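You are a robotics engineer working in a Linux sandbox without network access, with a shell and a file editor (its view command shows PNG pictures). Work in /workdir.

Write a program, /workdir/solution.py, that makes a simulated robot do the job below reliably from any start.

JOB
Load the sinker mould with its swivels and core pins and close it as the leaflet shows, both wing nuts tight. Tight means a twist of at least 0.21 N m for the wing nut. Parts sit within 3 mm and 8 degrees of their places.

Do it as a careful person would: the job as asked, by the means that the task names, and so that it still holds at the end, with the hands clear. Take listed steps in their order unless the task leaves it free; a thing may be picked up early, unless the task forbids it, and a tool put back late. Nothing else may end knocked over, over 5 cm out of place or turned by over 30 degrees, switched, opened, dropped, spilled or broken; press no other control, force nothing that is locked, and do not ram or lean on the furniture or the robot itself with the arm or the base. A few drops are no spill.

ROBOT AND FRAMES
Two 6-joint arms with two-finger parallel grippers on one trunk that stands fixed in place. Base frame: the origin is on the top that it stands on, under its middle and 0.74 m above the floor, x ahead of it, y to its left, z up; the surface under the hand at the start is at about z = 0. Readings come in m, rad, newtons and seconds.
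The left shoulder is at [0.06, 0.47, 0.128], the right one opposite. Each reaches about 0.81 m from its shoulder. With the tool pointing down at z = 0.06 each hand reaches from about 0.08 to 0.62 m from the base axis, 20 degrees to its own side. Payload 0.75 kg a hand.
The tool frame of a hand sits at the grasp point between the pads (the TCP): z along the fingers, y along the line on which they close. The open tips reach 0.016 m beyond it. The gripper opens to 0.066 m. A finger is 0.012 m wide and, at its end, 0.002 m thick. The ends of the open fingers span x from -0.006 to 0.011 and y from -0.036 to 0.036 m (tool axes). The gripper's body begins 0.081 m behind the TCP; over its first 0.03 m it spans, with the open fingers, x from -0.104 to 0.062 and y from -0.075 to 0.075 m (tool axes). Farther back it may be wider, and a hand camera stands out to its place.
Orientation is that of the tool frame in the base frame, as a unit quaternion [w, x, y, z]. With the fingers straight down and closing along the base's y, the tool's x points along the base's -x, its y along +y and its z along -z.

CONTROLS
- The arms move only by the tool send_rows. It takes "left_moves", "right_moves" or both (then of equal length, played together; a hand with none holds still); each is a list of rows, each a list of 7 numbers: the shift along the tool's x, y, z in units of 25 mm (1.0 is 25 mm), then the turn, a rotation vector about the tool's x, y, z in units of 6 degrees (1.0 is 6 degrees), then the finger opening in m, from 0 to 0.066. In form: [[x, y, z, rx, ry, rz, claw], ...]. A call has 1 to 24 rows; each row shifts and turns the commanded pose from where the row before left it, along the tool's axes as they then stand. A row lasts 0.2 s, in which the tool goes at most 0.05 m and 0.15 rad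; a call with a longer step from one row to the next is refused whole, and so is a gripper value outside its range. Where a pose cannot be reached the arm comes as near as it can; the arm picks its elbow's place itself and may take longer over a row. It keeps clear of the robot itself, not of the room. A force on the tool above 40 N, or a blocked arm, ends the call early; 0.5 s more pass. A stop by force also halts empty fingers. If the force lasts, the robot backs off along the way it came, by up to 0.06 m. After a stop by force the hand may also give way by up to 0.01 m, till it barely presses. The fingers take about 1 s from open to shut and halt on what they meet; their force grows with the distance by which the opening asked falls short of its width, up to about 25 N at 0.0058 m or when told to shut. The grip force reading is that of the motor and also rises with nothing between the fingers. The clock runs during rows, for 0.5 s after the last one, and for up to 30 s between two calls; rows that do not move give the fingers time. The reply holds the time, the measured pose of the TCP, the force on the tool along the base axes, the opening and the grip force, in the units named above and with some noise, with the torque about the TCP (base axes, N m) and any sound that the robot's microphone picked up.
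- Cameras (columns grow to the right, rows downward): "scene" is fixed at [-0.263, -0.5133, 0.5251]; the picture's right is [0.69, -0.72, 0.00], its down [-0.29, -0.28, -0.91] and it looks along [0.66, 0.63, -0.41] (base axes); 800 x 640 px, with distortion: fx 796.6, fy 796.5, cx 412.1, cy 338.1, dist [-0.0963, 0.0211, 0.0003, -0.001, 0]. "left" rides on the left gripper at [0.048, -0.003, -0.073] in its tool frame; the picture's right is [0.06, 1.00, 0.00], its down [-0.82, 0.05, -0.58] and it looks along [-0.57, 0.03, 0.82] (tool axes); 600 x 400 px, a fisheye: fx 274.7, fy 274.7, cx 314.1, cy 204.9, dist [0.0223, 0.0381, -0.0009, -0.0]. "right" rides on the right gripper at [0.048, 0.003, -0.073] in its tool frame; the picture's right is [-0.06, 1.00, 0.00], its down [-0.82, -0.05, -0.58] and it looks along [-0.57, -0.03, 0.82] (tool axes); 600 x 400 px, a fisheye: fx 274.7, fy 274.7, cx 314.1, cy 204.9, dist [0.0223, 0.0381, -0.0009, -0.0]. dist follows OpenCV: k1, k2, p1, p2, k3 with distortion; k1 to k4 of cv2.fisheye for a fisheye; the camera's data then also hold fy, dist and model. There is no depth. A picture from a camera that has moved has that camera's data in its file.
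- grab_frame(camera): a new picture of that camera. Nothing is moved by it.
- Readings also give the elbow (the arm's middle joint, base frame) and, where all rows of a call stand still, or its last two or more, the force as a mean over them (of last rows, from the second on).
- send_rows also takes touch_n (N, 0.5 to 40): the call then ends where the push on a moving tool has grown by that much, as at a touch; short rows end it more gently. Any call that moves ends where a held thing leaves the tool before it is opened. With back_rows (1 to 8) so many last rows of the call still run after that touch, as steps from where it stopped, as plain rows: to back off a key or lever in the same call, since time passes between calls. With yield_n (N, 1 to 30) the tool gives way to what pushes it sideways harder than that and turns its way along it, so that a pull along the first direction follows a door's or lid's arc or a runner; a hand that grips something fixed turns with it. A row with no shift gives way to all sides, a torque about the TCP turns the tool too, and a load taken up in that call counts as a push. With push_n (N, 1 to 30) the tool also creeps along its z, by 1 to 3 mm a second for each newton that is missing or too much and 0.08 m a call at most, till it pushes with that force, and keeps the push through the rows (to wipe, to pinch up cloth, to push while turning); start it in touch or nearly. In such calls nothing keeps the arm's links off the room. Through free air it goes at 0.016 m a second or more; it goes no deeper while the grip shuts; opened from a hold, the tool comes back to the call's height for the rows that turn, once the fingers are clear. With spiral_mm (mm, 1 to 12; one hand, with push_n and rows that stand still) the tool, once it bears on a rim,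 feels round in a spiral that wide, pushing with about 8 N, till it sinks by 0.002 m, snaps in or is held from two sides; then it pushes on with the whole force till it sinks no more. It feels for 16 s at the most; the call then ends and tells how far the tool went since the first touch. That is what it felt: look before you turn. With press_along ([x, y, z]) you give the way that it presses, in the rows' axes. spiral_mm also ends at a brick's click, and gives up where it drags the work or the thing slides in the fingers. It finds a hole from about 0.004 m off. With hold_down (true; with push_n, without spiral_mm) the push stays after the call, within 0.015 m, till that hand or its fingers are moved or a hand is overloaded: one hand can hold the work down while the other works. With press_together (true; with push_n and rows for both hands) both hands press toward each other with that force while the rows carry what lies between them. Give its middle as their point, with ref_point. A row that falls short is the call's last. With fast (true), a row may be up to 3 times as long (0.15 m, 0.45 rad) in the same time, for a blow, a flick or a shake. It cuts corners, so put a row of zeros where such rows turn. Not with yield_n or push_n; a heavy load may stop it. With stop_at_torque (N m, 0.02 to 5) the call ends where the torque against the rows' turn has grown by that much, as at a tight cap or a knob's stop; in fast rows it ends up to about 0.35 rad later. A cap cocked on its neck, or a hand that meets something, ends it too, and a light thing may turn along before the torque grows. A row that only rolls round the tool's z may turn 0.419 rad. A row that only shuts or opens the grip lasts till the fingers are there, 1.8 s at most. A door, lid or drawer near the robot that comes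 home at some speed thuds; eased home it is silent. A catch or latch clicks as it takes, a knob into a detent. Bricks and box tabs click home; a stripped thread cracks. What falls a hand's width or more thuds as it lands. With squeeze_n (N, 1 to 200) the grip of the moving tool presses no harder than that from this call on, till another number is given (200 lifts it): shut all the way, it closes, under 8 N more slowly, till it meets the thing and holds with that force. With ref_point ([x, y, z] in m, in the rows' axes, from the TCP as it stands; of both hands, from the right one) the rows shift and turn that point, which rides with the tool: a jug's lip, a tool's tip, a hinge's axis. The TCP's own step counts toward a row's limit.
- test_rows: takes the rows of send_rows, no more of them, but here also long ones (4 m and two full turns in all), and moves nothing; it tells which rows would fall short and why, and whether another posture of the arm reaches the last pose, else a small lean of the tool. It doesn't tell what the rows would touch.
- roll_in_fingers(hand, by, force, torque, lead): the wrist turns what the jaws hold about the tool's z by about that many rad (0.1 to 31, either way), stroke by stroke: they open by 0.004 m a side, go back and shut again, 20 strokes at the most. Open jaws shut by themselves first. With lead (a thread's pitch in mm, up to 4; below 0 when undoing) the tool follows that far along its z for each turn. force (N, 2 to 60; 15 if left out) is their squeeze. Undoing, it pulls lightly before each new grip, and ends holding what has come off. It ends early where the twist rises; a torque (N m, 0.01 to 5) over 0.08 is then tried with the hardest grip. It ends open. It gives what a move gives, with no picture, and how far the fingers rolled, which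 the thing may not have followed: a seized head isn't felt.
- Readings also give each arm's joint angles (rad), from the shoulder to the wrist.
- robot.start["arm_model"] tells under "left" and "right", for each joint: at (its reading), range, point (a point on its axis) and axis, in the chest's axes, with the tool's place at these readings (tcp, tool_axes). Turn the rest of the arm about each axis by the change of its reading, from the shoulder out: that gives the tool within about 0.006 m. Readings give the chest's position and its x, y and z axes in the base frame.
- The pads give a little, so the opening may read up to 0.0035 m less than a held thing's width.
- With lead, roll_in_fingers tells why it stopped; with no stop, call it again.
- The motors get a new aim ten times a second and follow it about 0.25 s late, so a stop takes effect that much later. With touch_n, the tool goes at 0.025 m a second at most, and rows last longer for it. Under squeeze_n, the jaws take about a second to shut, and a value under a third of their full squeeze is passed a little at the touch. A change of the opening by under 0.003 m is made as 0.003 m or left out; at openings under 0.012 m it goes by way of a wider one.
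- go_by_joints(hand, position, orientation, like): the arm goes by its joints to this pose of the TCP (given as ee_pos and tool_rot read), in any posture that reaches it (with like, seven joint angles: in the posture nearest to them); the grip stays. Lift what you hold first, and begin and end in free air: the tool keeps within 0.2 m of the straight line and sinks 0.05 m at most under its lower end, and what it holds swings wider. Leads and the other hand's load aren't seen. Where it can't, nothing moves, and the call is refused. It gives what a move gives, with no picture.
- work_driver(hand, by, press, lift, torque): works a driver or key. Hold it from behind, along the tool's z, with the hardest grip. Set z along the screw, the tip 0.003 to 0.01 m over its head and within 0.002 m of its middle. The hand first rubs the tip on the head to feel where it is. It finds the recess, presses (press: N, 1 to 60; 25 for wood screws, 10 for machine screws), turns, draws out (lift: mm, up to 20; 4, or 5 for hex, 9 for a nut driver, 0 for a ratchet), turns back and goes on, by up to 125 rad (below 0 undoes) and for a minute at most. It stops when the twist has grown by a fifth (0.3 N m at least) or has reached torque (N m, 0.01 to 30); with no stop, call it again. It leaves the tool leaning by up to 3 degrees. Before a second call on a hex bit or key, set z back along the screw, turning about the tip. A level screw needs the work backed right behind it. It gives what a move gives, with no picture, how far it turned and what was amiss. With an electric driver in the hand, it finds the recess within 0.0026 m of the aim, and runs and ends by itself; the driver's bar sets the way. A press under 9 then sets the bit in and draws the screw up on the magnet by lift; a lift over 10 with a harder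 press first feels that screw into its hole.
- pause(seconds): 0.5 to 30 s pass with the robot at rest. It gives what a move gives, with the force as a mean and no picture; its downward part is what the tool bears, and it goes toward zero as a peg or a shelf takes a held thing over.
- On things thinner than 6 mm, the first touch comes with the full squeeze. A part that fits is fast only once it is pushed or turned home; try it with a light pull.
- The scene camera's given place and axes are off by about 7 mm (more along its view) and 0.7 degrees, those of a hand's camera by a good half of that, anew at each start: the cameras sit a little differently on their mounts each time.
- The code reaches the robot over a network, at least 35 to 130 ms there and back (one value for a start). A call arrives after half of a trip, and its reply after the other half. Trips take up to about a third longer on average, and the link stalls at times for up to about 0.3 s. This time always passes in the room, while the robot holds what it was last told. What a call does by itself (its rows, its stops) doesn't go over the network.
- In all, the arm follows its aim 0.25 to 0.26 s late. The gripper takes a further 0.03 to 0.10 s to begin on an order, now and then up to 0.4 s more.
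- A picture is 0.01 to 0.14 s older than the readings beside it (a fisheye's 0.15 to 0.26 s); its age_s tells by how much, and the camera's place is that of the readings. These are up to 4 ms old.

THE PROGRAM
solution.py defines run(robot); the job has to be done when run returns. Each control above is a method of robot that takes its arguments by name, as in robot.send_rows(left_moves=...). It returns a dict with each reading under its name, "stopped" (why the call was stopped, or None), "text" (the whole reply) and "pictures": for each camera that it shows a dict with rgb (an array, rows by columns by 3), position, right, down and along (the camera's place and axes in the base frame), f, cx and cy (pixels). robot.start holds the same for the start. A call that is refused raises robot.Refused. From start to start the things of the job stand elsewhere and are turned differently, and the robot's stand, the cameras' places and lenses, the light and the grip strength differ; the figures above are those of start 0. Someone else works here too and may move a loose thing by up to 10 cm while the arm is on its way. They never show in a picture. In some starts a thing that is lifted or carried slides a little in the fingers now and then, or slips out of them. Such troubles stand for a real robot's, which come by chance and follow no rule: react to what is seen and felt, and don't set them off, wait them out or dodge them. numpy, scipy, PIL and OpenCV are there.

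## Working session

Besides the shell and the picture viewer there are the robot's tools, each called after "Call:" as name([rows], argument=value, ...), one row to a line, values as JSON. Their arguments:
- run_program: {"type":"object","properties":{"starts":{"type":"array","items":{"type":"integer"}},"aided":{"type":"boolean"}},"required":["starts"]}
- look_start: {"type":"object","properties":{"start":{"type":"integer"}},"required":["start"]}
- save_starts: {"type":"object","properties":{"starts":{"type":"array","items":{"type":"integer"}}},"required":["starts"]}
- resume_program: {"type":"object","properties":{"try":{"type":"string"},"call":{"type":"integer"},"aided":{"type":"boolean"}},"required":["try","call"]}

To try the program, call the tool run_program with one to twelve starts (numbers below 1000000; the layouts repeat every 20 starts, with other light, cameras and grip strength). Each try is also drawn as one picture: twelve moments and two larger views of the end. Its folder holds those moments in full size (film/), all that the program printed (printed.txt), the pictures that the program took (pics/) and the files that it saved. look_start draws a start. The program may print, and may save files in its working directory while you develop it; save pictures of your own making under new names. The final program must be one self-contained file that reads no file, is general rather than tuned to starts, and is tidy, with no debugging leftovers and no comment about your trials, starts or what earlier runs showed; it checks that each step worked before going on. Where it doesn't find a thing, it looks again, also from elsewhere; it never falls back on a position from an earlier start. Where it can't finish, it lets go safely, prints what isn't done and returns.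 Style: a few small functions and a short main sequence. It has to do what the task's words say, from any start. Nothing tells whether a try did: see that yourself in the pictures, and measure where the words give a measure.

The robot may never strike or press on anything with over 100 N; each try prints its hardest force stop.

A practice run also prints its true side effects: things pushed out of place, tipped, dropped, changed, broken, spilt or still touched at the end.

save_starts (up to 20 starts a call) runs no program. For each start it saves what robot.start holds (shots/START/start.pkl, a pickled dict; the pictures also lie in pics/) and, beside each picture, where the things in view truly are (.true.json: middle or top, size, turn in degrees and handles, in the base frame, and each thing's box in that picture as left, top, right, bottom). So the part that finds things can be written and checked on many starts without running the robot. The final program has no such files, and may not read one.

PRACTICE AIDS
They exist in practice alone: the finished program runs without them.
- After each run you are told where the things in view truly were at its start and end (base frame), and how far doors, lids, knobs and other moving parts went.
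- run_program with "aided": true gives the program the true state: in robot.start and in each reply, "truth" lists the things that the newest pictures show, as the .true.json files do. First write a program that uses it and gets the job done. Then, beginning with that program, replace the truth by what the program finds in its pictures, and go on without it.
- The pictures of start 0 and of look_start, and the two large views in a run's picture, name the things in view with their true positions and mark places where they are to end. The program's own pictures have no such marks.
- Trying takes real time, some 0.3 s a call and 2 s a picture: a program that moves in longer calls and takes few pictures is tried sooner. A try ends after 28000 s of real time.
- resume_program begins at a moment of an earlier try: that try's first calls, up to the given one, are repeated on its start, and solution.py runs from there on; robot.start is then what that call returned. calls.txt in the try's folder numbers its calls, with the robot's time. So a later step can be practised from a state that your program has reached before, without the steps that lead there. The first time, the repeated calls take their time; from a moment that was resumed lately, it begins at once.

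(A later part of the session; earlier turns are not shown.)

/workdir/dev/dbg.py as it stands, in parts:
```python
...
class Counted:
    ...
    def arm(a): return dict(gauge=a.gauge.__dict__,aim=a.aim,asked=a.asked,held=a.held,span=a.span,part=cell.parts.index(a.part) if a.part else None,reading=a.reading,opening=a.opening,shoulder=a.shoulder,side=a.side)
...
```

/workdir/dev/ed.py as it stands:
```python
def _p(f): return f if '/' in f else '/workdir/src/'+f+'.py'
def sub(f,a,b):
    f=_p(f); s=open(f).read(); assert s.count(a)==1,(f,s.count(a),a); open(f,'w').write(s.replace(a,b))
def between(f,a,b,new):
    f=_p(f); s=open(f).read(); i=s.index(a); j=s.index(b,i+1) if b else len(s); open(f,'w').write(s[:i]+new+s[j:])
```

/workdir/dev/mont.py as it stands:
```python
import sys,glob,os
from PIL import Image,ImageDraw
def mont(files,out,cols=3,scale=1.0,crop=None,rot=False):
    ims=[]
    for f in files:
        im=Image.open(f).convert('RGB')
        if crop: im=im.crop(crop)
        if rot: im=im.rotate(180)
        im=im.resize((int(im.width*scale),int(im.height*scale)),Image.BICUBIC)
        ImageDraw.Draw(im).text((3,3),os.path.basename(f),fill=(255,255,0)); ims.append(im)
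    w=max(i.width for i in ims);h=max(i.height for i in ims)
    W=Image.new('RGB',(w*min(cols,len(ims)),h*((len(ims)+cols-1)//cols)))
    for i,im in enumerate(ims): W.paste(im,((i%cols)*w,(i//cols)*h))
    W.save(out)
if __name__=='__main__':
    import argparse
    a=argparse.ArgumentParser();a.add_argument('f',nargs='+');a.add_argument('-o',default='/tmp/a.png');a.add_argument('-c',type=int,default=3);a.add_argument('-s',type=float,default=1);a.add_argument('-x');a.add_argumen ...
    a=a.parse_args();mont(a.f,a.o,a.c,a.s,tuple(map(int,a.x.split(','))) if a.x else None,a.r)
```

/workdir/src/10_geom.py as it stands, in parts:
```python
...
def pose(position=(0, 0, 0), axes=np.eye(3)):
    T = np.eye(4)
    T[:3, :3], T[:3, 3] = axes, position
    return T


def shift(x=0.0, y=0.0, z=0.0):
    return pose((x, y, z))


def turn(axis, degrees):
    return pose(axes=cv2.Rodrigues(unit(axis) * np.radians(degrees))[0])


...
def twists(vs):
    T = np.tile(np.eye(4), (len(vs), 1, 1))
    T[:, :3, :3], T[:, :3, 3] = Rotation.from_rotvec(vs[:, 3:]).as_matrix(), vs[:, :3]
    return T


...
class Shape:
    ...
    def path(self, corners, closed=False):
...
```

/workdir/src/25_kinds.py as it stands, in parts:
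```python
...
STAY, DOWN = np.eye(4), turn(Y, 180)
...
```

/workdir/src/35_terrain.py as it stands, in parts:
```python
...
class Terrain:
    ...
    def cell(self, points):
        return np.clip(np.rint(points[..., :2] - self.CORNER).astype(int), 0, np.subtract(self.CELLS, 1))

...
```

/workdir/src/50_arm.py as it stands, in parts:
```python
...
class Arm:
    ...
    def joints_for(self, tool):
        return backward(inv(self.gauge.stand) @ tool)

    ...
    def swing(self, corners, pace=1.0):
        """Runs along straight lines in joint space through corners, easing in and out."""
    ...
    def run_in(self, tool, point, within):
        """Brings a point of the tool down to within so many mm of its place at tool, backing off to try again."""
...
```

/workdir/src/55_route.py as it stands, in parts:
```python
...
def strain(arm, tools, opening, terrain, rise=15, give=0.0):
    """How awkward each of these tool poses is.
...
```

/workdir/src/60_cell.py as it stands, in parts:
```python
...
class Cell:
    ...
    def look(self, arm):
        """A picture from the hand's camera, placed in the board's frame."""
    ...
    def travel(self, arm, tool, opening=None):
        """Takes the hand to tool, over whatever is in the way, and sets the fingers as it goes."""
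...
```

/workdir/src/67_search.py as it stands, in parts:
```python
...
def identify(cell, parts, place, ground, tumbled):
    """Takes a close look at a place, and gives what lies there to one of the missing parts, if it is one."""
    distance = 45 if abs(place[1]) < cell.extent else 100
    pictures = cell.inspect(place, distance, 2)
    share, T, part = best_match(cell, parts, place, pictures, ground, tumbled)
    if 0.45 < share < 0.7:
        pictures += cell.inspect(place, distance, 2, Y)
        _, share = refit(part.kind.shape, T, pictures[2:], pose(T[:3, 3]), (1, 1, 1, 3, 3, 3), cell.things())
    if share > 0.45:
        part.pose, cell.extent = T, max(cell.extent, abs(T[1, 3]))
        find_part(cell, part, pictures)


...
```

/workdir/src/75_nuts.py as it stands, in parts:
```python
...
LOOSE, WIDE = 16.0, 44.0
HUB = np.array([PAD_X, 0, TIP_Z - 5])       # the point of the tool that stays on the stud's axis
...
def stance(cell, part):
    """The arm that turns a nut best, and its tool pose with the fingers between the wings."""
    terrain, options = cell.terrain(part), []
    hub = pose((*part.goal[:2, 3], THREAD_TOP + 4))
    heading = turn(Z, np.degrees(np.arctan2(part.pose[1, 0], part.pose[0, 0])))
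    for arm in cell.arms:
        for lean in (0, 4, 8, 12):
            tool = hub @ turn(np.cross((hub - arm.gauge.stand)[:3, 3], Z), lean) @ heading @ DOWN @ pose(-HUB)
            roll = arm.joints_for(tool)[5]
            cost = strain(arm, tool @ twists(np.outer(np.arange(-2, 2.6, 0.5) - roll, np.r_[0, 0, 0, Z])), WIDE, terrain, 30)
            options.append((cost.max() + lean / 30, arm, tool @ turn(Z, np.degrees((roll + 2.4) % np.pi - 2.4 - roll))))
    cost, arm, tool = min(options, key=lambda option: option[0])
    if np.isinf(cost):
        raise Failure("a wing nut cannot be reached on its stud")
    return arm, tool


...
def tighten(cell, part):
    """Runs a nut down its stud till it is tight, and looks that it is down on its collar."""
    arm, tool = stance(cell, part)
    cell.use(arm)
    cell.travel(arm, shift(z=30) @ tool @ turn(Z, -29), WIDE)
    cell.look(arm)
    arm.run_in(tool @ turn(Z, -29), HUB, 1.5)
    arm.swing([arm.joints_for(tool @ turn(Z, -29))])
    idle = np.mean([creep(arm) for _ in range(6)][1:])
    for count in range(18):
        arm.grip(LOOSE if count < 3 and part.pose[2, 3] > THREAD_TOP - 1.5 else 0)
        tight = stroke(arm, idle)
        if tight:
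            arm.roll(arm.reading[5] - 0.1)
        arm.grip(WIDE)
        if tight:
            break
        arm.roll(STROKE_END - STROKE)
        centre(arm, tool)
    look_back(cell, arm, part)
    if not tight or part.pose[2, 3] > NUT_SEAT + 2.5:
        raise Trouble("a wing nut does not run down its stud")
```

```bash
cd /workdir
python3 - <<'EOF'
import sys; sys.path.insert(0,'dev')
from ed import *
sub('75_nuts','''    """The arm that turns a nut best, and its tool pose with the fingers between the wings."""''','''    """The arm that turns a nut best, and its tool pose with the fingers a little short of midway between the wings."""''')
sub('75_nuts','''            tool = hub @ turn(np.cross((hub - arm.gauge.stand)[:3, 3], Z), lean) @ heading @ DOWN @ pose(-HUB)
            roll = arm.joints_for(tool)[5]
            cost = strain(arm, tool @ twists(np.outer(np.arange(-2, 2.6, 0.5) - roll, np.r_[0, 0, 0, Z])), WIDE, terrain, 30)
            options.append((cost.max() + lean / 30, arm, tool @ turn(Z, np.degrees((roll + 2.4) % np.pi - 2.4 - roll))))
''','''            axis = hub @ turn(np.cross((hub - arm.gauge.stand)[:3, 3], Z), lean) @ heading @ DOWN
            roll = arm.joints_for(axis)[5]
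            rolls = np.r_[(roll + 2.4) % np.pi - 2.9, np.arange(-2, 2.6, 0.5)]
            tools = axis @ twists(np.outer(rolls - roll, np.r_[0, 0, 0, Z])) @ pose(-HUB)
            options.append((strain(arm, tools[1:], WIDE, terrain, 30).max() + lean / 30, arm, tools[0]))
''')
sub('75_nuts','''    cell.travel(arm, shift(z=30) @ tool @ turn(Z, -29), WIDE)
    cell.look(arm)
    arm.run_in(tool @ turn(Z, -29), HUB, 1.5)
    arm.swing([arm.joints_for(tool @ turn(Z, -29))])
''','''    cell.travel(arm, shift(z=30) @ tool, WIDE)
    cell.look(arm)
    arm.run_in(tool, HUB, 1.5)
    arm.swing([arm.joints_for(tool)])
''')
sub('67_search','distance = 45 if abs(place[1]) < cell.extent else 100','distance = 45 if abs(place[1]) < cell.extent - 30 else 100')
EOF
grep -h "TROUBLE" runs/0[23]*/log.txt | sed 's/^ *[0-9]* //' | sort | uniq -c; grep "held thing left" runs/0[23]*/log.txt | cut -c1-80; grep -h SOUND runs/0[23]*/log.txt | cut -c1-150 | head; grep -c "SLID? 2" runs/0[23]*/log.txt | grep -v ":0"
```

```text
      1 TROUBLE 0 the dowel does not go in
      1 TROUBLE 1 the left hand does not get to its place
      1 TROUBLE 2 the left hand does not get to its place
      1 TROUBLE 3 a place is out of the left arm's reach
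      1 TROUBLE 5 the core pin is not in the fingers
      1 TROUBLE 6 the left hand does not get to its place
      1 TROUBLE 6 the right hand does not get to its place
      3 TROUBLE 9 the sprue plate cannot be reached
      9 TROUBLE a dowel is not to be seen
      4 TROUBLE the collar cannot be reached
      2 TROUBLE the collar is not where it was
      3 TROUBLE the core pin is not where it was
      8 TROUBLE the dowel cannot be reached
      3 TROUBLE the dowel does not go in
      5 TROUBLE the dowel is not where it was
      7 TROUBLE the left arm was stopped
      2 TROUBLE the left hand does not get to its place
      6 TROUBLE the right arm was stopped
      5 TROUBLE the right hand does not get to its place
      1 TROUBLE the sprue plate is not where it was
     21 TROUBLE the wing nut is not where it was
      3 if _TROUBLES[0]<0: raise SystemError('trouble limit')
runs/024_start33/log.txt: 567 STOPPED send_rows stopped in row 11 (right hand): 
runs/024_start40/log.txt: 480 STOPPED send_rows stopped in row 6 (left hand): th
runs/026_start40/log.txt: 214 STOPPED send_rows stopped in row 8 (left hand): th
runs/027_start22/log.txt: 340 STOPPED send_rows stopped in row 2 (left hand): th
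runs/029_start22/log.txt: 437 STOPPED send_rows stopped in row 2 (left hand): th
runs/030_start22/log.txt: 407 STOPPED send_rows stopped in row 1 (left hand): th
runs/031_start22/log.txt: 426 STOPPED send_rows stopped in row 1 (left hand): th
runs/033_start21/log.txt: 502 STOPPED send_rows stopped in row 3 (left hand): th
runs/033_start21/log.txt: 659 STOPPED send_rows stopped in row 3 (right hand): t
runs/033_start27/log.txt: 496 STOPPED send_rows stopped in row 3 (left hand): th
runs/033_start40/log.txt: 544 STOPPED send_rows stopped in row 2 (left hand): th
runs/033_start40/log.txt: 558 STOPPED send_rows stopped in row 3 (left hand): th
runs/035_start46/log.txt:1029 STOPPED send_rows stopped in row 5 (right hand): t
runs/037_start83/log.txt: 965 STOPPED send_rows stopped in row 1 (right hand): t
runs/037_start85/log.txt: 862 STOPPED send_rows stopped in row 1 (right hand): t
runs/037_start85/log.txt: 875 STOPPED send_rows stopped in row 1 (right hand): t
runs/037_start89/log.txt:1167 STOPPED send_rows stopped in row 24 (right hand): 
1087 SOUND ['heard: thud']
runs/024_start22/log.txt:5
runs/024_start27/log.txt:6
runs/024_start33/log.txt:4
runs/024_start40/log.txt:5
runs/025_start33/log.txt:1
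runs/026_start33/log.txt:1
runs/033_start27/log.txt:1
runs/033_start33/log.txt:1
runs/035_start42/log.txt:4
runs/035_start46/log.txt:5
runs/035_start48/log.txt:4
runs/036_start66/log.txt:1
runs/036_start79/log.txt:1
runs/037_start84/log.txt:2
runs/037_start85/log.txt:1
runs/037_start92/log.txt:2
runs/037_start98/log.txt:1
```

```bash
cd /workdir; for f in runs/03[3-7]*/log.txt; do grep -A2 "SLID? 2" $f | grep refit | sed "s|^|$(echo $f | cut -c6-16) |" | cut -c1-150; done; head -c 1500 runs/037_start84/calls.txt; grep -v "send_rows\|grab_frame" runs/037_start84/calls.txt | head
```

```text
033_start27  524   refit 0.70 d [0.66 -0.14 1.27 | 0.6 -3.3 0.3] at [14.44  0.09 12.76] tilt 87.5 0.2
033_start33  367   refit 0.87 d [0.99 -0.14 1.74 | -0.9 -0.5 -0.4] at [ 8.26  0.12 22.82] tilt 162.1 1.3
035_start42  300   refit 0.81 d [-0.05 -0.02 2.68 | -0.0 -0.8 -0.1] at [ 2.9   0.03 12.61] tilt 176.2 3.5
035_start42  572   refit 0.96 d [0.14 -0.03 0.29 | -1.1 -4.4 -0.9] at [18.57  0.08 24.61] tilt 155.7 1.2
035_start42  660   refit 0.65 d [-0.38 0.35 -0.01 | 0.2 -4.2 0.0] at [ 3.62  0.34 11.78] tilt 156.2 -23.8
035_start42  926   refit 0.77 d [1.05 -0.39 0.79 | 2.1 -1.1 -4.2] at [14.29 -1.22 12.93] tilt 87.8 2.2
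035_start46  163   refit 0.67 d [0.34 -0.07 -3.45 | 0.1 -2.8 0.0] at [ 2.86 -0.04 15.  ] tilt 172.7 -7.3
035_start46  798   refit 0.82 d [-1.83 0.13 0.04 | 2.0 10.9 0.5] at [ 2.06  4.58 11.07] tilt 86.0 -2.4
035_start46  832   refit 0.81 d [-0.37 -0.19 0.55 | 0.3 13.3 3.4] at [ 2.12  4.85 10.93] tilt 85.3 -1.3
035_start46  970   refit 0.79 d [-0.57 -0.28 0.78 | 0.8 11.6 3.0] at [ 1.32  4.42 12.33] tilt 85.8 -2.1
035_start46 1000   refit 0.76 d [-1.28 -0.48 -0.62 | 2.0 11.9 -1.9] at [ 2.5   4.69 10.56] tilt 85.5 -1.3
035_start48  839   refit 0.65 d [-0.46 0.51 -1.57 | 1.7 18.6 0.1] at [4.32 5.29 8.34] tilt 80.7 6.5
035_start48  887   refit 0.78 d [-1.52 -0.76 0.41 | 1.0 11.6 -2.7] at [ 1.7   4.51 11.64] tilt 86.0 -1.4
035_start48 1008   refit 0.64 d [-1.00 0.16 -0.03 | -1.4 16.6 3.5] at [3.07 5.15 9.99] tilt 80.6 3.4
035_start48 1148   refit 0.60 d [0.00 -0.46 0.71 | 1.1 -6.6 2.7] at [ 3.13  4.76 11.26] tilt 84.3 7.8
036_start66  141   refit 0.70 d [0.58 0.27 2.69 | 0.7 -2.9 1.0] at [ 3.74 -4.24 17.54] tilt 89.9 -8.9
036_start79  152   refit 0.87 d [-2.06 -0.55 -0.66 | 0.6 -1.3 1.7] at [ 0.83  3.82 15.8 ] tilt 91.1 -25.5
037_start84  342   refit 0.88 d [-0.52 -0.05 -0.86 | 0.1 3.4 0.2] at [ 6.31 -0.04  9.06] tilt 160.9 19.1
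037_start84  651   refit 0.72 d [-1.86 -0.18 2.50 | -0.6 6.1 0.1] at [ 2.17 -0.16 14.54] tilt 163.8 -16.1
037_start85  433   refit 0.87 d [0.94 -0.09 4.33 | -0.4 0.4 -0.2] at [ 4.29 -8.07 24.62] tilt 173.6 -0.1
037_start92  154   refit 0.75 d [1.16 0.01 -3.21 | 0.0 -1.2 0.0] at [ 3.31  0.04 13.9 ] tilt 173.9 -6.1
037_start92  190   refit 0.57 d [1.32 0.07 -3.24 | -0.3 -1.5 -0.0] at [ 2.74  0.05 15.43] tilt 173.1 -6.9
037_start98  589   refit 0.75 d [-2.42 0.16 2.28 | 0.4 2.5 -0.2] at [ 2.65  0.17 13.5 ] tilt 157.8 -22.2
1 0.8 s go_by_joints
2 2.2 s send_rows
3 3.2 s send_rows
4 3.2 s grab_frame
5 5.1 s send_rows
6 6.0 s send_rows
7 6.1 s grab_frame
8 7.3 s send_rows
9 8.3 s send_rows
10 8.3 s grab_frame
11 15.8 s go_by_joints
12 17.1 s send_rows
13 18.1 s send_rows
14 18.2 s grab_frame
15 19.2 s send_rows
16 20.1 s send_rows
17 20.2 s grab_frame
18 21.4 s send_rows
19 22.4 s send_rows
20 22.5 s grab_frame
21 34.9 s send_rows
22 38.9 s send_rows
23 39.0 s grab_frame
24 43.2 s send_rows
25 43.3 s grab_frame
26 45.6 s send_rows
27 45.6 s grab_frame
28 48.2 s send_rows
29 48.3 s grab_frame
30 50.9 s send_rows
31 51.0 s grab_frame
32 53.2 s send_rows
33 53.3 s grab_frame
34 56.8 s send_rows
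35 56.9 s grab_frame
36 59.4 s send_rows
37 59.4 s grab_frame
38 61.9 s send_rows
39 62.0 s grab_frame
40 66.8 s send_rows
41 69.7 s send_rows
42 69.7 s grab_frame
43 72.0 s send_rows
44 72.1 s grab_frame
45 74.3 s send_rows
46 74.4 s grab_frame
47 81.4 s send_rows
48 85.4 s send_rows
49 85.5 s grab_frame
50 87.2 s send_rows
51 87.3 s grab_frame
52 95.3 s send_rows
53 95.4 s grab_frame
54 97.3 s send_rows
55 97.4 s grab_frame
56 105.1 s send_rows
57 105.2 s grab_frame
58 107.0 s send_rows
59 107.0 s grab_frame
60 114.2 s send_rows
61 114.3 s grab_frame
62 116.1 s send_rows
63 116.2 s grab_frame
64 123.3 s send_rows
65 126.2 s send_rows
66 126.3 s grab_frame
67 128.5 s send_rows
68 130.7 s send_rows
69 130.7 s grab_frame
70 131.9 s send_rows
71 132.8 s send_rows
72 133.6 s send_rows
73 134.4 s send_rows
74 135.1 0.8 s go_by_joints
11 15.8 s go_by_joints
855 1246.0 s go_by_joints
1019 1569.3 s go_by_joints
```

```bash
cd /workdir; for x in "026_start40 214" "024_start33 567" "024_start40 480" "035_start46 1029"; do set -- $x; echo == $1; awk -v n=$2 '$1>=n-14 && $1<=n+6' runs/$1/log.txt | grep -v "scan\|agree" | cut -c1-140 | tail -14; done; awk '$1>=135 && $1<=236' runs/037_start92/log.txt | cut -c1-150 | grep -v "glide"
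```

```text
== 026_start40
 200     glide z 109.3 miss [-0.66  1.31 -3.78] rot [0.4 0.5 0.1] push -7.0 
 201     glide z 98.3 miss [-0.61  1.36  2.66] rot [0.2 0.1 0. ] push 2.2 
 206     sink z 83.3 miss [ 0.26  0.85 -0.33] rot [ 0.2 -0.2  0.1] push 1.8 True
 211     sink z 74.3 miss [ 0.53 -0.1   0.33] rot [ 0.  -0.4 -0.1] push 1.4 True
 212 look left 0.74 tip [42.5 18.9 80.3] corr [ 0.   -0.35 -0.3 ] open 25.5
 212   refit 0.82 d [0.36 -0.11 0.18 | -0.8 -2.9 -0.1] at [20.87 -0.83 21.73] tilt 165.2 -4.4
 212 TILTED
 212   PECK sprue plate entry 28.0 20.8!
 213     glide z 112.6 miss [-1.13 -2.79 -4.25] rot [0.2 0.1 0.3] push -8.9 
 214 STOPPED send_rows stopped in row 8 (left hand): the held thing left the tool; the commanded pose is now the measured one
 215 TROUBLE the left arm was stopped
 216     grip (8.0,) -> 8.1 force 0.1
 217     glide z 155.6 miss [-0.02  0.4  -2.53] rot [ 0.2  0.3 -0.2] push -4.8 
 219 look left 0.71 tip [ 96.9  42.2 170.1] corr [-0.33 -0.74  0.4 ] open 66.0
== 024_start33
 562     sink z 81.8 miss [-4.03 -0.79 -5.05] rot [-1.3  1.  -0.1] push -10.2 True
 563     glide z 117.2 miss [ -4.26  -0.64 -15.63] rot [-1.3  1.2  0.1] push -12.2 
 564     glide z 111.7 miss [ -2.68   0.65 -10.13] rot [-1.   0.7  0.1] push -4.7 
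 564     sink z 81.8 miss [-2.97  0.18 -4.3 ] rot [-1.   0.7  0.1] push -4.7 True
 564 TROUBLE the right hand does not get to its place
 565     glide z 111.6 miss [-4.05 -0.77 -7.08] rot [-0.8  0.5  0.4] push -10.9 
 566 look right 0.38 tip [ 62.1   0.3 104.5] corr [0. 0. 0.] open 17.1
 566   refit 0.10 d [-0.04 0.01 0.02 | -0.3 1.6 0.3] at [30.18 11.13 32.74] tilt 174.4 5.2
 566   = dest [-75.   0.  18.] False part tilt 0 tilt 6 q [ 1.   0.4  0.  -0.1  1.   0.6]
 567 STOPPED send_rows stopped in row 11 (right hand): the held thing left the tool; the commanded pose is now the measured one
 568 TROUBLE the right arm was stopped
 569     grip (8.0,) -> 8.0 force 0.1
 570     glide z 125.8 miss [-0.67 -0.02 -0.53] rot [-0.1  0.2 -0.1] push -4.9 
 572 look right 0.31 tip [-43.5 -22.6 152.2] corr [0. 0. 0.] open 65.8
== 024_start40
 469   refit 0.59 d [-0.29 -0.02 2.77 | 0.1 -15.8 -0.0] at [ 15.37 -10.91  45.6 ] tilt 153.6 -23.7
 469   = dest [-115.    0.   18.] False part tilt 0 tilt 26 q [-0.9  0.6 -0.3 -0.2  1.6 -0.5]
 471 look left 0.27 tip [-89.1  -2.7  82.8] corr [0. 0. 0.] open 19.2
 471   refit 0.42 d [0.01 -0.01 0.03 | -0.0 -0.0 0.0] at [ 15.37 -10.9   45.64] tilt 153.6 -23.8
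 472     glide z 57.1 miss [-2.22 -0.88 10.78] rot [-1.3 -1.2  0.1] push 13.8 
 473 look left 0.25 tip [-88.8  -1.9  67.9] corr [0. 0. 0.] open 20.8
 473   refit 0.37 d [0.08 -0.06 0.01 | -0.1 -0.4 0.1] at [ 15.18 -10.88  45.8 ] tilt 153.2 -24.2
 474     glide z 51.1 miss [ 0.24 -2.44 13.4 ] rot [-1.7 -1.4  0.2] push 14.9 
 479     sink z 19.8 miss [-1.02  0.34  0.46] rot [-1.7 -1.2 -0.1] push 11.8 True
 480 STOPPED send_rows stopped in row 6 (left hand): the held thing left the tool; the commanded pose is now the measured one
 481 TROUBLE the left arm was stopped
 482     grip (8.0,) -> 8.1 force 0.1
 483     glide z 90.2 miss [0.69 0.15 0.42] rot [ 0.   0.  -0.3] push -4.1 
 485 look left 0.29 tip [-105.   -16.9  110.9] corr [0. 0. 0.] open 65.8
== 035_start46
1017     glide z 59.5 miss [ 4.   -1.08 -1.94] rot [-0.  -0.4  0.1] push -1.0 
1018     glide z 44.5 miss [ 3.79 -1.11 -2.48] rot [-0.3 -0.3 -0.2] push 2.2 
1019 look right 0.71 tip [ -63.8 -107.5   42.2] corr [0.17 0.33 0.15] open 39.4
1019   refit 0.68 d [-0.30 -0.20 0.01 | -0.8 1.9 1.0] at [-79.07 -99.15  24.82] tilt 96.4 1.9
1020     glide z 48.3 miss [ 1.54  0.88 -2.76] rot [-0.  -0.4  0.3] push 0.0 
1021     glide z 37.3 miss [ 1.84  0.95 -1.55] rot [-0.1 -0.4  0.4] push 2.1 
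1025     sink z 28.3 miss [ 1.11 -0.59 -0.43] rot [-0.2 -0.5 -0.2] push 2.3 True
1027     sink z 24.6 miss [ 0.86  0.44 -0.01] rot [-0.1 -0.3 -0.4] push 5.0 True
1028     grip (0,) -> 29.6 force 32.7
1029 STOPPED send_rows stopped in row 5 (right hand): the held thing left the tool; the commanded pose is now the measured one
1030 TROUBLE the right arm was stopped
1031     grip (15.0,) -> 15.2 force 0.1
1032     glide z 58.7 miss [ 0.09 -0.1  -0.06] rot [-0.1  0.1  0.1] push -4.3 
1034 look right 0.79 tip [ -56.1 -126.2   74.3] corr [ 0.66 -0.99 -0.43] open 65.9
 135 look right 0.83 tip [  77.1 -134.6  106.9] corr [ 0.08  0.23 -0.4 ] open 15.5
 135   scan [0.00 0.00 -3.00 | 0.0 0.0 0.0]
 135   refit 0.46 d [-0.15 -0.13 0.62 | -0.2 -0.1 0.0] at [ 66.85 -98.13  38.32] tilt 0.2 0.1
 135 SEATED dowel [-0.15 -0.13  0.62] 0.2 deg
 135 STATE 0
 135 === plan dowel left w 8 tilt 5 q [-0.3  0.3  0.1 -0.   1.2 -0.1]
 138 look left 0.94 tip [111.  368.6  96.1] corr [0.18 1.76 1.33] open 15.5
 138   scan [-1.00 -0.00 0.00 | 0.0 0.0 0.0]
 138   refit 0.59 d [0.29 -0.24 0.01 | 0.2 0.4 -0.0] at [ 84.29 329.76  34.51] tilt 0.4 -0.4
 141 look left 0.81 tip [ 84.  331.7  63.6] corr [-0.14 -0.3  -0.48] open 15.5
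 141   refit 0.48 d [-0.01 0.14 0.05 | 0.4 0.1 -0.0] at [ 84.28 329.91  34.56] tilt 0.7 -0.6
 141   agree 0.42
 147     sink z 46.6 miss [-0.4  -0.31 -0.9 ] rot [-0.1  0.   0.4] push 2.6 True
 149     sink z 42.9 miss [-0.43 -1.31 -0.99] rot [-0.5  0.2 -0.5] push 2.9 True
 150     grip (0,) -> 6.7 force 32.8
 152 look left 0.81 tip [ 83.4 330.4  70.4] corr [ 0.37 -0.   -0.31] open 6.7
 152 SLID? 1
 154 look left 0.87 tip [ 76.  332.3  78.5] corr [ 0.1  -0.14  0.13] open 6.7
 154 SLID? 2
 154   scan [0.00 -0.00 -1.00 | 0.0 0.0 0.0]
 154   refit 0.75 d [1.16 0.01 -3.21 | 0.0 -1.2 0.0] at [ 3.31  0.04 13.9 ] tilt 173.9 -6.1
 154   = dest [-75.  100.   31.3] False part tilt 0 tilt 6 q [-1.   0.4  0.  -0.   1.2  0. ]
 156 look left 0.79 tip [-73.4  98.8  70.7] corr [-0.28  0.31  0.33] open 6.7
 156   agree 0.31
 156 SLID? 1
 158 look left 0.78 tip [-79.6  99.1  78.2] corr [ 0.21 -0.2  -0.08] open 6.7
 158   refit 0.72 d [0.43 -0.04 0.01 | 0.7 -0.6 -0.2] at [ 3.67 -0.03 14.09] tilt 173.3 -6.7
 160 look left 0.81 tip [-76.2  98.6  50.1] corr [-0.38  0.06 -0.18] open 6.7
 160   agree 0.71
 160   refit 0.68 d [0.02 0.00 0.01 | 0.2 0.0 -0.1] at [ 3.68 -0.04 14.11] tilt 173.2 -6.7
 166     sink z 19.5 miss [ 0.21 -0.17  3.25] rot [-0.5 -0.1 -0.3] push 9.6 False
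 168     sink z 18.3 miss [ 0.31 -0.27  4.35] rot [-0.5 -0.1 -0.3] push 15.9 False
 168   PECK dowel entry 0 4.7
 169     grip (15.2,) -> 15.5 force 0.1
 171 look left 0.78 tip [-74.8 101.1  57.5] corr [ 0.25 -0.   -0.37] open 15.5
 173 look left 0.79 tip [-98.8  63.7  86.6] corr [-0.27  0.13  0.08] open 15.5
 173   scan [1.00 -1.00 0.00 | 0.0 0.0 0.0]
 173   refit 0.54 d [0.23 0.25 0.21 | -0.1 -0.5 0.0] at [-73.77  99.25  31.51] tilt 0.5 0.4
 173 === plan dowel left w 8 tilt 5 q [-1.   0.4  0.1  0.   1.2  0. ]
 175 look left 0.79 tip [-99.   61.7  84. ] corr [ 0.28 -0.1   0.24] open 15.5
 175   refit 0.75 d [-0.00 -0.18 0.01 | 0.2 0.0 0.0] at [-73.77  99.07  31.31] tilt 0.2 -0.2
 178 look left 0.80 tip [-75.4  99.1  59.3] corr [-0.   -0.06  0.24] open 15.5
 178   refit 0.60 d [0.07 0.12 -0.15 | -0.4 0.3 -0.0] at [-73.71  99.19  31.15] tilt 0.5 0.1
 178   agree 0.50
 184     sink z 43.2 miss [-0.1   0.56 -0.62] rot [ 0.5 -0.7 -0.1] push 2.3 True
 185     sink z 39.5 miss [-0.83  0.78  0.34] rot [ 0.6 -0.2  0.2] push 2.1 True
 186     grip (0,) -> 6.7 force 33.2
 188 look left 0.79 tip [-74.6 100.7  66.3] corr [-0.21 -0.09 -0.41] open 6.7
 188 SLID? 1
 190 look left 0.79 tip [-82.  101.3  72.9] corr [ 0.11  0.36 -0.02] open 6.7
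 190 SLID? 2
 190   scan [-0.00 -0.00 -1.00 | 0.0 0.0 0.0]
 190   refit 0.57 d [1.32 0.07 -3.24 | -0.3 -1.5 -0.0] at [ 2.74  0.05 15.43] tilt 173.1 -6.9
 190   = dest [67.  98.  37.7] True part tilt 0 tilt 7 q [-0.7  0.7 -0.4 -0.1  1.4 -1. ]
 192 look left 0.84 tip [66.5 95.2 94.8] corr [ 0.45 -0.11  0.75] open 6.7
 192   agree 0.41
 192   refit 0.54 d [-0.01 0.00 -0.02 | 0.1 0.0 -0.0] at [ 2.73  0.05 15.4 ] tilt 173.1 -6.9
 194 look left 0.89 tip [64.5 97.5 70.6] corr [-0.31  0.06 -0.04] open 6.7
 194   agree 0.51
 194   refit 0.50 d [-0.05 -0.10 -0.02 | -0.2 0.3 0.1] at [ 2.72 -0.03 15.37] tilt 173.4 -6.6
 201     sink z 39.5 miss [0.6  0.52 1.21] rot [ 0.5  0.5 -0. ] push 8.9 False
 202     sink z 32.0 miss [0.66 0.07 8.68] rot [ 0.4  0.3 -0. ] push 11.0 False
 202   PECK dowel entry 13.6 16.3!
 205 look left 0.79 tip [ 65.1 117.2  89.5] corr [-0.16 -0.07 -0.66] open 6.7
 205   refit 0.51 d [-0.08 -0.02 -0.00 | -0.3 0.4 0.1] at [ 2.68 -0.03 15.34] tilt 173.8 -6.2
 207 look left 0.79 tip [69.2 98.6 93.6] corr [-0.04  0.25  0.61] open 6.7
 207   agree 0.39
 207   refit 0.44 d [0.01 -0.28 0.00 | -0.8 -0.1 0.3] at [ 2.69 -0.23 15.34] tilt 173.6 -6.3
 209 look left 0.79 tip [ 67.3 100.1  70.8] corr [-0.13 -0.06 -0.21] open 6.7
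 209   agree 0.52
 209   refit 0.50 d [0.05 -0.12 0.01 | -0.2 -0.1 0.1] at [ 2.72 -0.33 15.37] tilt 173.5 -6.4
 216     sink z 39.5 miss [-0.91 -1.55  1.16] rot [-0.1 -0.4 -0.3] push 12.4 False
 223     sink z 39.5 miss [-0.32 -0.03 -1.01] rot [ 0.3 -0.3  0.1] push 3.1 True
 227     sink z 32.0 miss [-0.16 -0.11 -2.3 ] rot [ 0.3 -0.3 -0.2] push 2.9 True
 231     sink z 25.2 miss [-0.42 -0.19  1.6 ] rot [ 0.2 -0.2 -0. ] push 8.9 False
 231   PECK dowel entry 13.6 2.4
 232     grip (15.2,) -> 15.5 force 0.1
 234 look left 0.86 tip [66.2 98.5 71.4] corr [ 0.23 -0.38 -0.06] open 15.5
 236 look left 0.88 tip [ 74.1 140.9  99.6] corr [ 0.01 -0.08 -0.12] open 15.5
 236   scan [0.00 0.00 -4.00 | 0.0 0.0 0.0]
 236   refit 0.42 d [-0.26 -0.39 0.83 | 0.4 -0.1 -0.0] at [66.74 97.61 37.53] tilt 0.4 0.1
 236 SEATED dowel [-0.26 -0.39 -0.17] 0.4 deg
 236 STATE 1
 236 === plan swivel left w 10 tilt 0 q [-0.9  0.2  0.4 -0.   1.  -0.9]
```

```bash
cd /workdir; python3 dev/mont.py -x 450,200,850,560 -c 3 -s 1.5 runs/037_start92/o0152.jpg runs/037_start92/o0154.jpg runs/037_start92/o0160.jpg runs/037_start92/o0188.jpg runs/037_start92/o0190.jpg runs/037_start92/o0205.jpg; sed -n '/^def fit_edges/,/^def /p; /^def edge_score/,/^def /p' src/30_vision.py; sed -n '/^def make_dowel/,/^def /p' src/20_shapes.py
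```

```text
def edge_score(picture, points, tangents, motions, blur, mask):
    """Mean contrast under the edge points for each of several motions of them."""
    scores = []
    for chunk in np.array_split(inv(picture.camera) @ np.asarray(motions), len(motions) // 200 + 1):
        turned = chunk[:, :3, :3].transpose(0, 2, 1)
        pixels, normals = image_edges(picture, points @ turned + chunk[:, None, :3, 3], tangents @ turned)
        scores.append((picture.contrast(pixels, normals, blur) * sample(mask, pixels)).mean(1))
    return np.concatenate(scores)


def edge_offsets(picture, pixels, normals, reach):
def fit_edges(views, start, sigma, reaches=(6, 4, 3, 2, 1.5, 1.5), prior=None):
    """Refines the pose of a thing on its edges.

    views lists (picture, points, tangents) with the edges in the thing's frame; sigma gives how far
    (mm along and degrees about the thing's axes) it may be from prior. Returns the pose, the share
    of the points that lie on an edge, and the pose's information matrix.
    """
    T, prior = start, start if prior is None else prior
    stiffness = np.diag(1 / np.r_[sigma[:3], np.radians(sigma[3:])] ** 2)
    for reach in reaches:
        H, g, matched = stiffness.copy(), stiffness @ untwist(inv(T) @ prior), 0
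        for picture, points, tangents in views:
            dH, dg, share = edge_equations(picture, apply(T, points), tangents @ T[:3, :3].T, T, reach)
            H, g, matched = H + dH, g + dg, matched + share * len(points)
        T = T @ twist(np.linalg.solve(H, g))
    return T, matched / max(1, sum(len(view[1]) for view in views)), H
def make_dowel():
    return Shape(Z).lathe((0, 0, 0), Z, [(-13.3, 3.3), (-12.6, 4), (12.6, 4), (13, 3.6)], rims=(1, 3))


def make_swivel():
```

View /tmp/a.png

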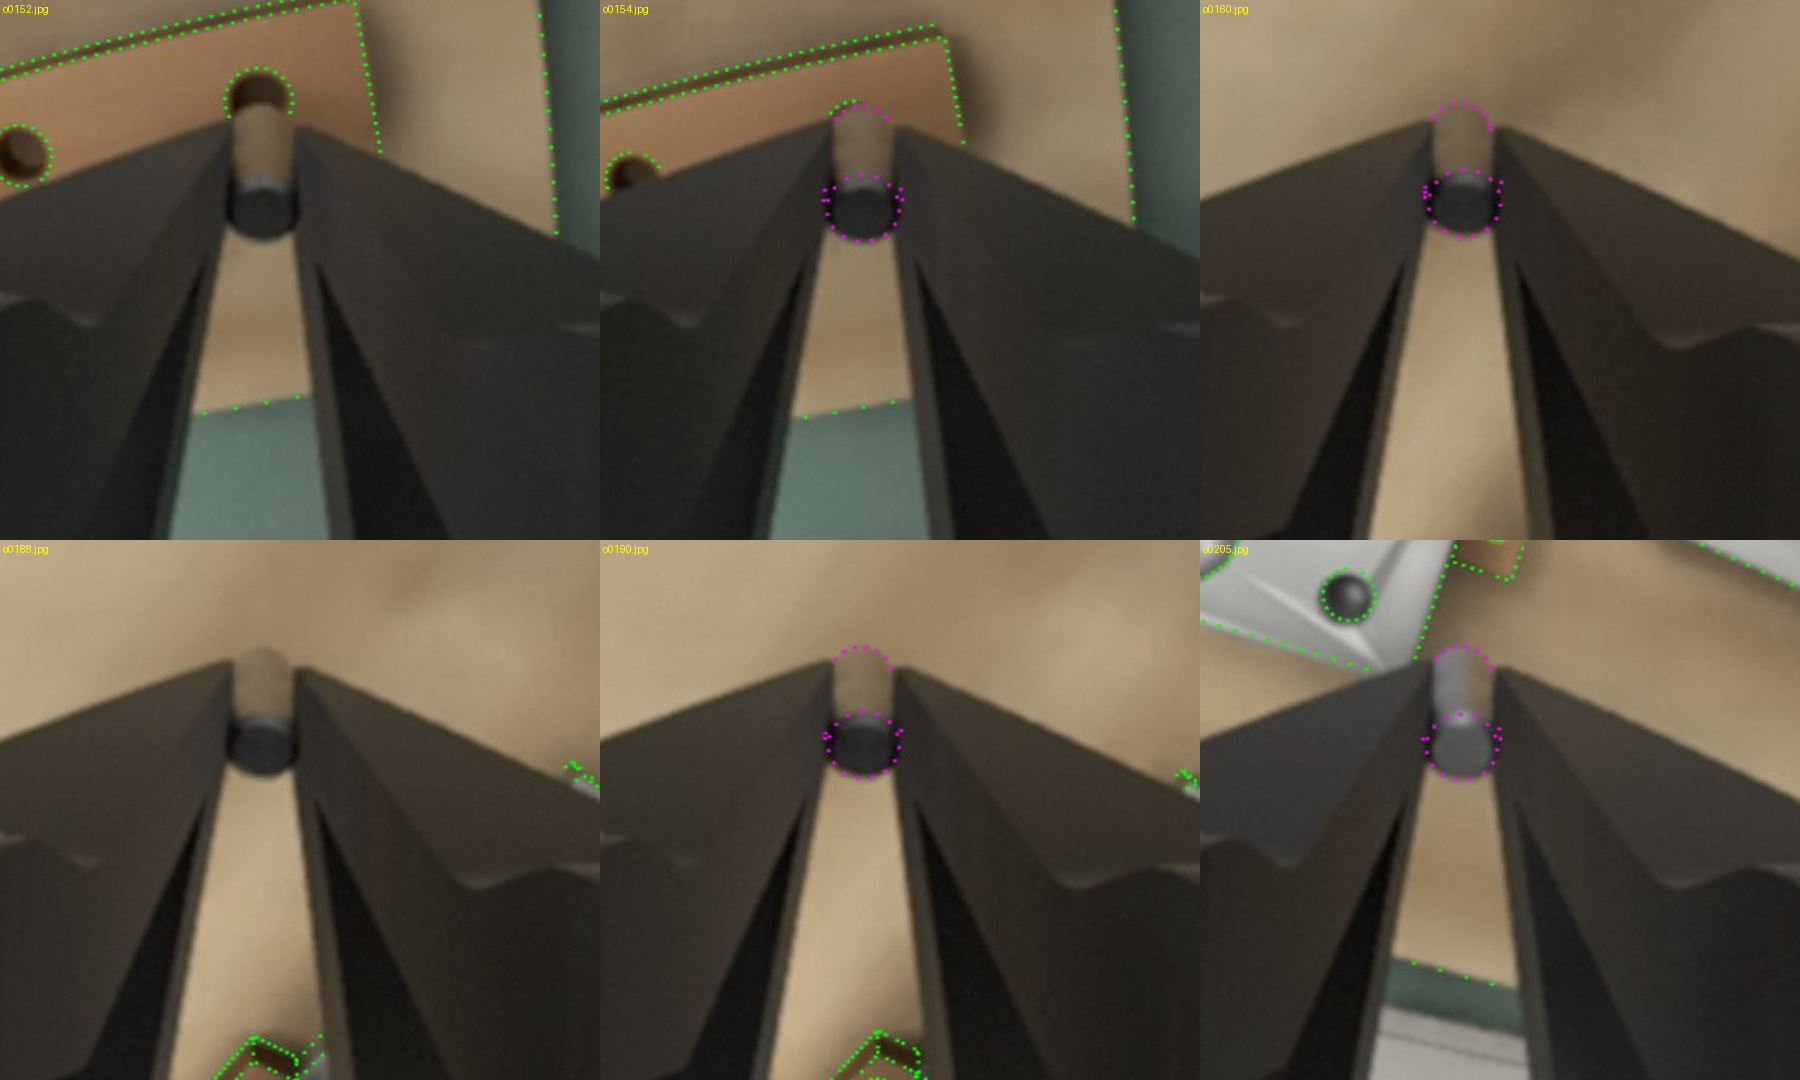

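```bash
cd /workdir; sed -n 60,175p src/10_geom.py; cat src/20_shapes.py; cat dev/t2.py dev/t3.py
```

```text
    return np.degrees(np.arccos(np.clip(unit(a) @ unit(b), -1, 1)))


def difference(A, B):
    """How far two poses are apart, in mm and in degrees."""
    v = untwist(inv(A) @ B)
    return np.linalg.norm(v[:3]), np.degrees(np.linalg.norm(v[3:]))


def across(axis):
    """Two unit vectors that make a right-handed frame with axis."""
    u = unit(np.cross(axis, X if abs(axis[0]) < 0.9 else Y))
    return u, np.cross(axis, u)


class Shape:
    """A rigid thing: convex solids that hide what is behind them, and the edges it shows."""

    SPACING = 1.5

    def __init__(self, axis=np.zeros(3)):
        self.axis = axis        # about which it looks the same all round, if it does
        self.hulls, self.skins, self.cones = [], [], []
        self.points, self.tangents = np.zeros((0, 3)), np.zeros((0, 3))

    def hull(self, corners):
        corners = np.asarray(corners, float)
        hull = ConvexHull(corners)
        planes = np.unique(hull.equations.round(6), axis=0)
        middle = (corners.min(0) + corners.max(0)) / 2
        self.hulls.append((planes, middle, np.linalg.norm(corners - middle, axis=1).max()))
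        pairs = np.unique(np.sort(hull.simplices[:, [[0, 1], [1, 2], [2, 0]]].reshape(-1, 2)), axis=0)
        self.skins.append(np.unique(np.vstack([np.linspace(a, b, 2 + int(np.linalg.norm(b - a) / 12))
                                               for a, b in corners[pairs]]), axis=0))
        return self

    @property
    def skin(self):
        return np.vstack(self.skins)

    def edge(self, points, tangents):
        self.points = np.vstack([self.points, points])
        self.tangents = np.vstack([self.tangents, np.broadcast_to(unit(tangents), np.shape(points))])

    def path(self, corners, closed=False):
        corners = np.asarray(corners, float)
        ends = np.roll(corners, -1, 0) if closed else corners[1:]
        for a, b in zip(corners, ends):
            length = np.linalg.norm(b - a)
            n = max(1, round(length / (self.SPACING + length / 150)))
            self.edge(a + np.outer((np.arange(n) + 0.5) / n, b - a), b - a)
        return self

    def ring(self, middle, radius, axis=Z):
        u, v = across(axis)
        a = np.linspace(0, 2 * np.pi, max(12, round(2 * np.pi * radius / self.SPACING)), False)[:, None]
        self.edge(np.asarray(middle) + radius * (np.cos(a) * u + np.sin(a) * v), np.cos(a) * v - np.sin(a) * u)
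        return self

    def box(self, xs, ys, zs, foot=True):
        low, high = ([(xs[i], ys[j], z) for i, j in ((0, 0), (1, 0), (1, 1), (0, 1))] for z in zs)
        self.path(high, closed=True)
        if foot:
            self.path(low, closed=True)
        for a, b in zip(low, high):
            self.path([a, b])
        return self.hull(low + high)

    def lathe(self, origin, axis, profile, rims=(0, -1)):
        """A convex solid of revolution; profile lists (place along the axis, radius)."""
        origin, (u, v) = np.asarray(origin, float), across(axis)
        a = np.linspace(0, 2 * np.pi, 14, False)[:, None]
        self.hull(np.vstack([origin + s * axis + r * (np.cos(a) * u + np.sin(a) * v) for s, r in profile]))
        for i in rims:
            self.ring(origin + profile[i][0] * axis, profile[i][1], axis)
        for (s0, r0), (s1, r1) in zip(profile, profile[1:]):
            n = max(1, round((s1 - s0) / self.SPACING))
            for k in (np.arange(n) + 0.5) / n:
                self.cones.append(np.r_[origin + (s0 + k * (s1 - s0)) * axis, axis,
                                        r0 + k * (r1 - r0), (r1 - r0) / (s1 - s0)])
        return self

    def edges(self, eye):
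        """Points and tangents of the sharp edges and of the round outlines seen from eye."""
        if not self.cones:
            return self.points, self.tangents
        cones = np.array(self.cones)
        middle, axis, radius, slope = cones[:, :3], cones[:, 3:6], cones[:, 6:7], cones[:, 7:]
        height = ((eye - middle) * axis).sum(1, keepdims=True)
        out = eye - middle - height * axis
        cos = (radius + slope * height) / (np.linalg.norm(out, axis=1, keepdims=True) + 1e-9)
        ok = np.abs(cos[:, 0]) < 0.98
        side = np.sqrt(np.clip(1 - cos ** 2, 0, 1)) * np.cross(axis, unit(out))
        normals = [cos * unit(out) + sign * side for sign in (1, -1)]
        return (np.vstack([self.points] + [(middle + radius * n)[ok] for n in normals]),
                np.vstack([self.tangents] + [unit(axis + slope * n)[ok] for n in normals]))

    def hides(self, eye, points, margin=-0.15):
        """Which points are hidden from eye by this shape, grown by margin."""
        rays = points - eye
        length = np.linalg.norm(rays, axis=1)
        hidden = np.zeros(len(points), bool)
        for planes, middle, radius in self.hulls:
            along = rays @ (middle - eye) / length
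            reach = radius + max(margin, 0)
            near = np.flatnonzero(((middle - eye) @ (middle - eye) - along ** 2 < reach ** 2) & ~hidden)
            rate = rays[near] @ planes[:, :3].T
            t = (margin - planes[:, 3] - planes[:, :3] @ eye) / np.where(rate == 0, 1e-9, rate)
            enter = np.where(rate < 0, t, 0).max(1)
            hidden[near] = np.maximum(enter, 0) < np.minimum(np.where(rate >= 0, t, 1).min(1), 1)
        return hidden


# -------------------------------------------------------------------- shapes
# The board's frame has its origin on the table under the board's middle, x away from the robot.
# The lower half sits in its stops and shares that frame; the other parts have their own.

BOARD_TOP, PARTING, PLATE_SEAT, COLLAR_SEAT, NUT_SEAT, THREAD_TOP, STUD_TOP = 18.0, 38.0, 52.0, 60.0, 69.0, 75.0, 80.0
STUD_X, DOWEL_X, END_Y = 42.0, 67.0, 98.0
CAVITIES = (70.0, 42.0, 14.0)
RESTS = (165.0, 210.0, 255.0)
SIDES = (1, -1)


def make_fittings():
    """The stops and rests that are fixed on the board."""
    s = Shape()
    for xs in ((-25.3, -13.9), (79.7, 91.5)):
        s.box(xs, (-24.8, 24.8), (18, 26))
        for side in SIDES:
            s.ring((np.mean(xs), 16 * side, 26), 2.9)
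    for side in SIDES:
        s.box((8.2, 58), (112.9 * side, 124.3 * side), (18, 26))
        s.ring((17, 118.6 * side, 26), 2.9).ring((49, 118.6 * side, 26), 2.9)
        s.box((81, 109), (-259.6 + 70 * side, -250.4 + 70 * side), (18, 26))
        s.ring((85, 310 + 20 * side, 30), 5.3)
        for y in RESTS:
            s.box((-85 + 10.7 * side, -85 + 22.5 * side), (y - 8.8, y + 8.8), (18, 28.8))
            s.box((-84, -36), (2.3 * side - y, 4.5 * side - y), (28, 32.2), foot=False)
    for y in RESTS:
        s.box((-84, -36), (-y - 8.3, -y + 8.3), (18, 28))
    return s.box((72, 98), (272.5, 347.5), (18, 30))


def make_leaflet():
    """The leaflet that stands like a tent behind the board, with some room at its ends."""
    s = Shape().hull([(x, y, z) for x, z in ((171, 0), (321, 266), (364, 0)) for y in (-220, 220)])
    return s.path([(318.5, -210, 262), (172.5, -210, 3), (172.5, 210, 3), (318.5, 210, 262)])


def make_clutter():
    """The room left to whatever lies beyond an end of the board."""
    return Shape().hull([(x, y, z) for x in (-250, 250) for y, z in ((0, 0), (50, 80), (190, 80), (190, 0))])


def make_lower():
    s = Shape().box((20.9, 78.7), (-112, 112), (18, PARTING), foot=False).box((-13, 20.9), (-112, 112), (18, 24))
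    pocket = ((20.9, 6.3), (33.5, 6.3), (33.5, 2.5), (58, 8.1), (67.1, 6.9), (71.4, 2.9), (71.4, 0))
    groove = ((20.9, 2.2), (34.9, 2.2), (39, 5.9), (48, 8.4), (57.6, 5.9), (61.7, 2.2), (75, 2.2))
    for side in SIDES:
        s.lathe((STUD_X, END_Y * side, 0), Z, [(PARTING, 2.9), (STUD_TOP - 0.4, 2.9)])
        s.ring((DOWEL_X, END_Y * side, PARTING), 4.45)
        for y in CAVITIES:
            s.box((-12.8, 2.6), (y + 7.3 * side, y + 8.8 * side), (24, 38.5))
            s.path([(x, y + w * side, PARTING) for x, w in pocket])
            s.path([(x, w * side - y, PARTING) for x, w in groove])
    for y in CAVITIES:
        s.box((-12.8, 2.6), (y - 7.3, y + 7.3), (24, 34.4), foot=False)
    return s


def make_upper():
    """Origin: on its underside, midway between the stud holes."""
    s = Shape().box((-20.7, 36.8), (-112, 112), (0.3, 14)).lathe((26, 0, 0), Z, [(14, 8.8), (40.7, 8.8)], rims=(-1,))
    for side in SIDES:
        s.ring((0, END_Y * side, 14), 3.45).ring((DOWEL_X - STUD_X, END_Y * side, 14), 4.2)
        for y in CAVITIES:
            s.ring((0, y * side, 14), 2.1)
    return s


def make_plate():
    """Origin: in the middle of its underside."""
    s = Shape().box((-13, 13), (-112, 112), (0.3, 8))
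    for side in SIDES:
        s.ring((0, END_Y * side, 8), 3.4)
        for y in CAVITIES:
            s.ring((0, y * side, 8), 8.2)
    return s


def make_dowel():
    return Shape(Z).lathe((0, 0, 0), Z, [(-13.3, 3.3), (-12.6, 4), (12.6, 4), (13, 3.6)], rims=(1, 3))


def make_swivel():
    """Origin: in its middle, with x through both rings and z square to them."""
    s = Shape().lathe((0, 0, 0), X, [(-8.1, 2), (-4.5, 4.7), (4.5, 4.7), (8.1, 2)], rims=())
    for side in SIDES:
        s.ring((15 * side, 0, 0), 5.3).ring((15 * side, 0, 0), 3.7)
    return s


def make_pin():
    """Origin: in the middle of the handle, with x toward the rod's end."""
    s = Shape(X).lathe((0, 0, 0), X, [(-10.65, 4.8), (-9.7, 5.8), (10.65, 5.8)], rims=(0, 1, 2))
    return s.lathe((0, 0, 0), X, [(10.65, 1.85), (64.8, 1.85)], rims=(-1,))


def make_nut():
    """Origin: in the middle of its foot, with x along the wings."""
    s = Shape().lathe((0, 0, 0), Z, [(0, 6.8), (9, 5.7)]).ring((0, 0, 0), 3.2).ring((0, 0, 9), 3.5)
    wing = ((6.8, 1.0), (12.1, 3.3), (15.6, 13.2), (14.8, 15.4), (12.3, 16.8), (9.7, 16.7), (5.6, 8.8))
    for side in SIDES:
        faces = [[(x * side, y, z) for x, z in wing] for y in (-1.2, 1.2)]
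        s.path(faces[0]).path(faces[1]).hull(faces[0] + faces[1])
    return s


def make_collar():
    return Shape(Z).lathe((0, 0, 0), Z, [(-4.5, 7.7), (4.5, 7.7)]).ring((0, 0, -4.5), 3.6).ring((0, 0, 4.5), 3.6)


def make_finger(side):
    """One finger in the tool's frame, at an opening of zero."""
    m = np.array([1, side, 1])
    s = Shape().path(m * [(8.3, 0, 14.6), (-1.1, 0, 14.6), (-21.5, 5.72, -40.4)])
    s.path(m * [(8.3, 2, 14.6), (17, 20.9, -28.4)])
    s.hull(m * [(8.3, 0, 14.6), (-1.1, 0, 14.6), (8.3, 2, 14.6), (-1.1, 2, 14.6),
                (-27.5, 7.4, -56.5), (-27.5, 33, -56.5), (19.2, 5.7, -40.5), (19.2, 26.2, -40.5)])
    s.hull(m * [(10.5 + 12 * np.cos(a), y, -48.5 + 12 * np.sin(a)) for a in np.arange(0, 6.2, 0.52) for y in (6.5, 33)])
    return s.hull(m * [(x, y, z) for x in (-30, 12) for y in (6.5, 42) for z in (-56, -80)])


FINGERS = {side: make_finger(side) for side in SIDES}


def fingers_at(tool, opening):
    return [(FINGERS[side], tool @ shift(y=side * opening / 2)) for side in SIDES]
@guarded
def run(robot):
    _LIMIT[0]=1500; _TROUBLES[0]=4
    cell=Cell(robot)
    for a in cell.arms: cell.get_bearings(a)
    search(cell,cell.parts[10:])
    for i in WHICH: fit(cell,cell.parts[i])
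def tighten(cell,part): LOG('NUTDONE')
@guarded
def run(robot):
    _LIMIT[0]=650; _TROUBLES[0]=6
    cell=Cell(robot)
    for a in cell.arms: cell.get_bearings(a)
    search(cell,cell.parts[10:])
    LOG('LEAFLET',[T[:3,3] for T in cell.leaflet])
    for i in (12,13): fit(cell,cell.parts[i])
```

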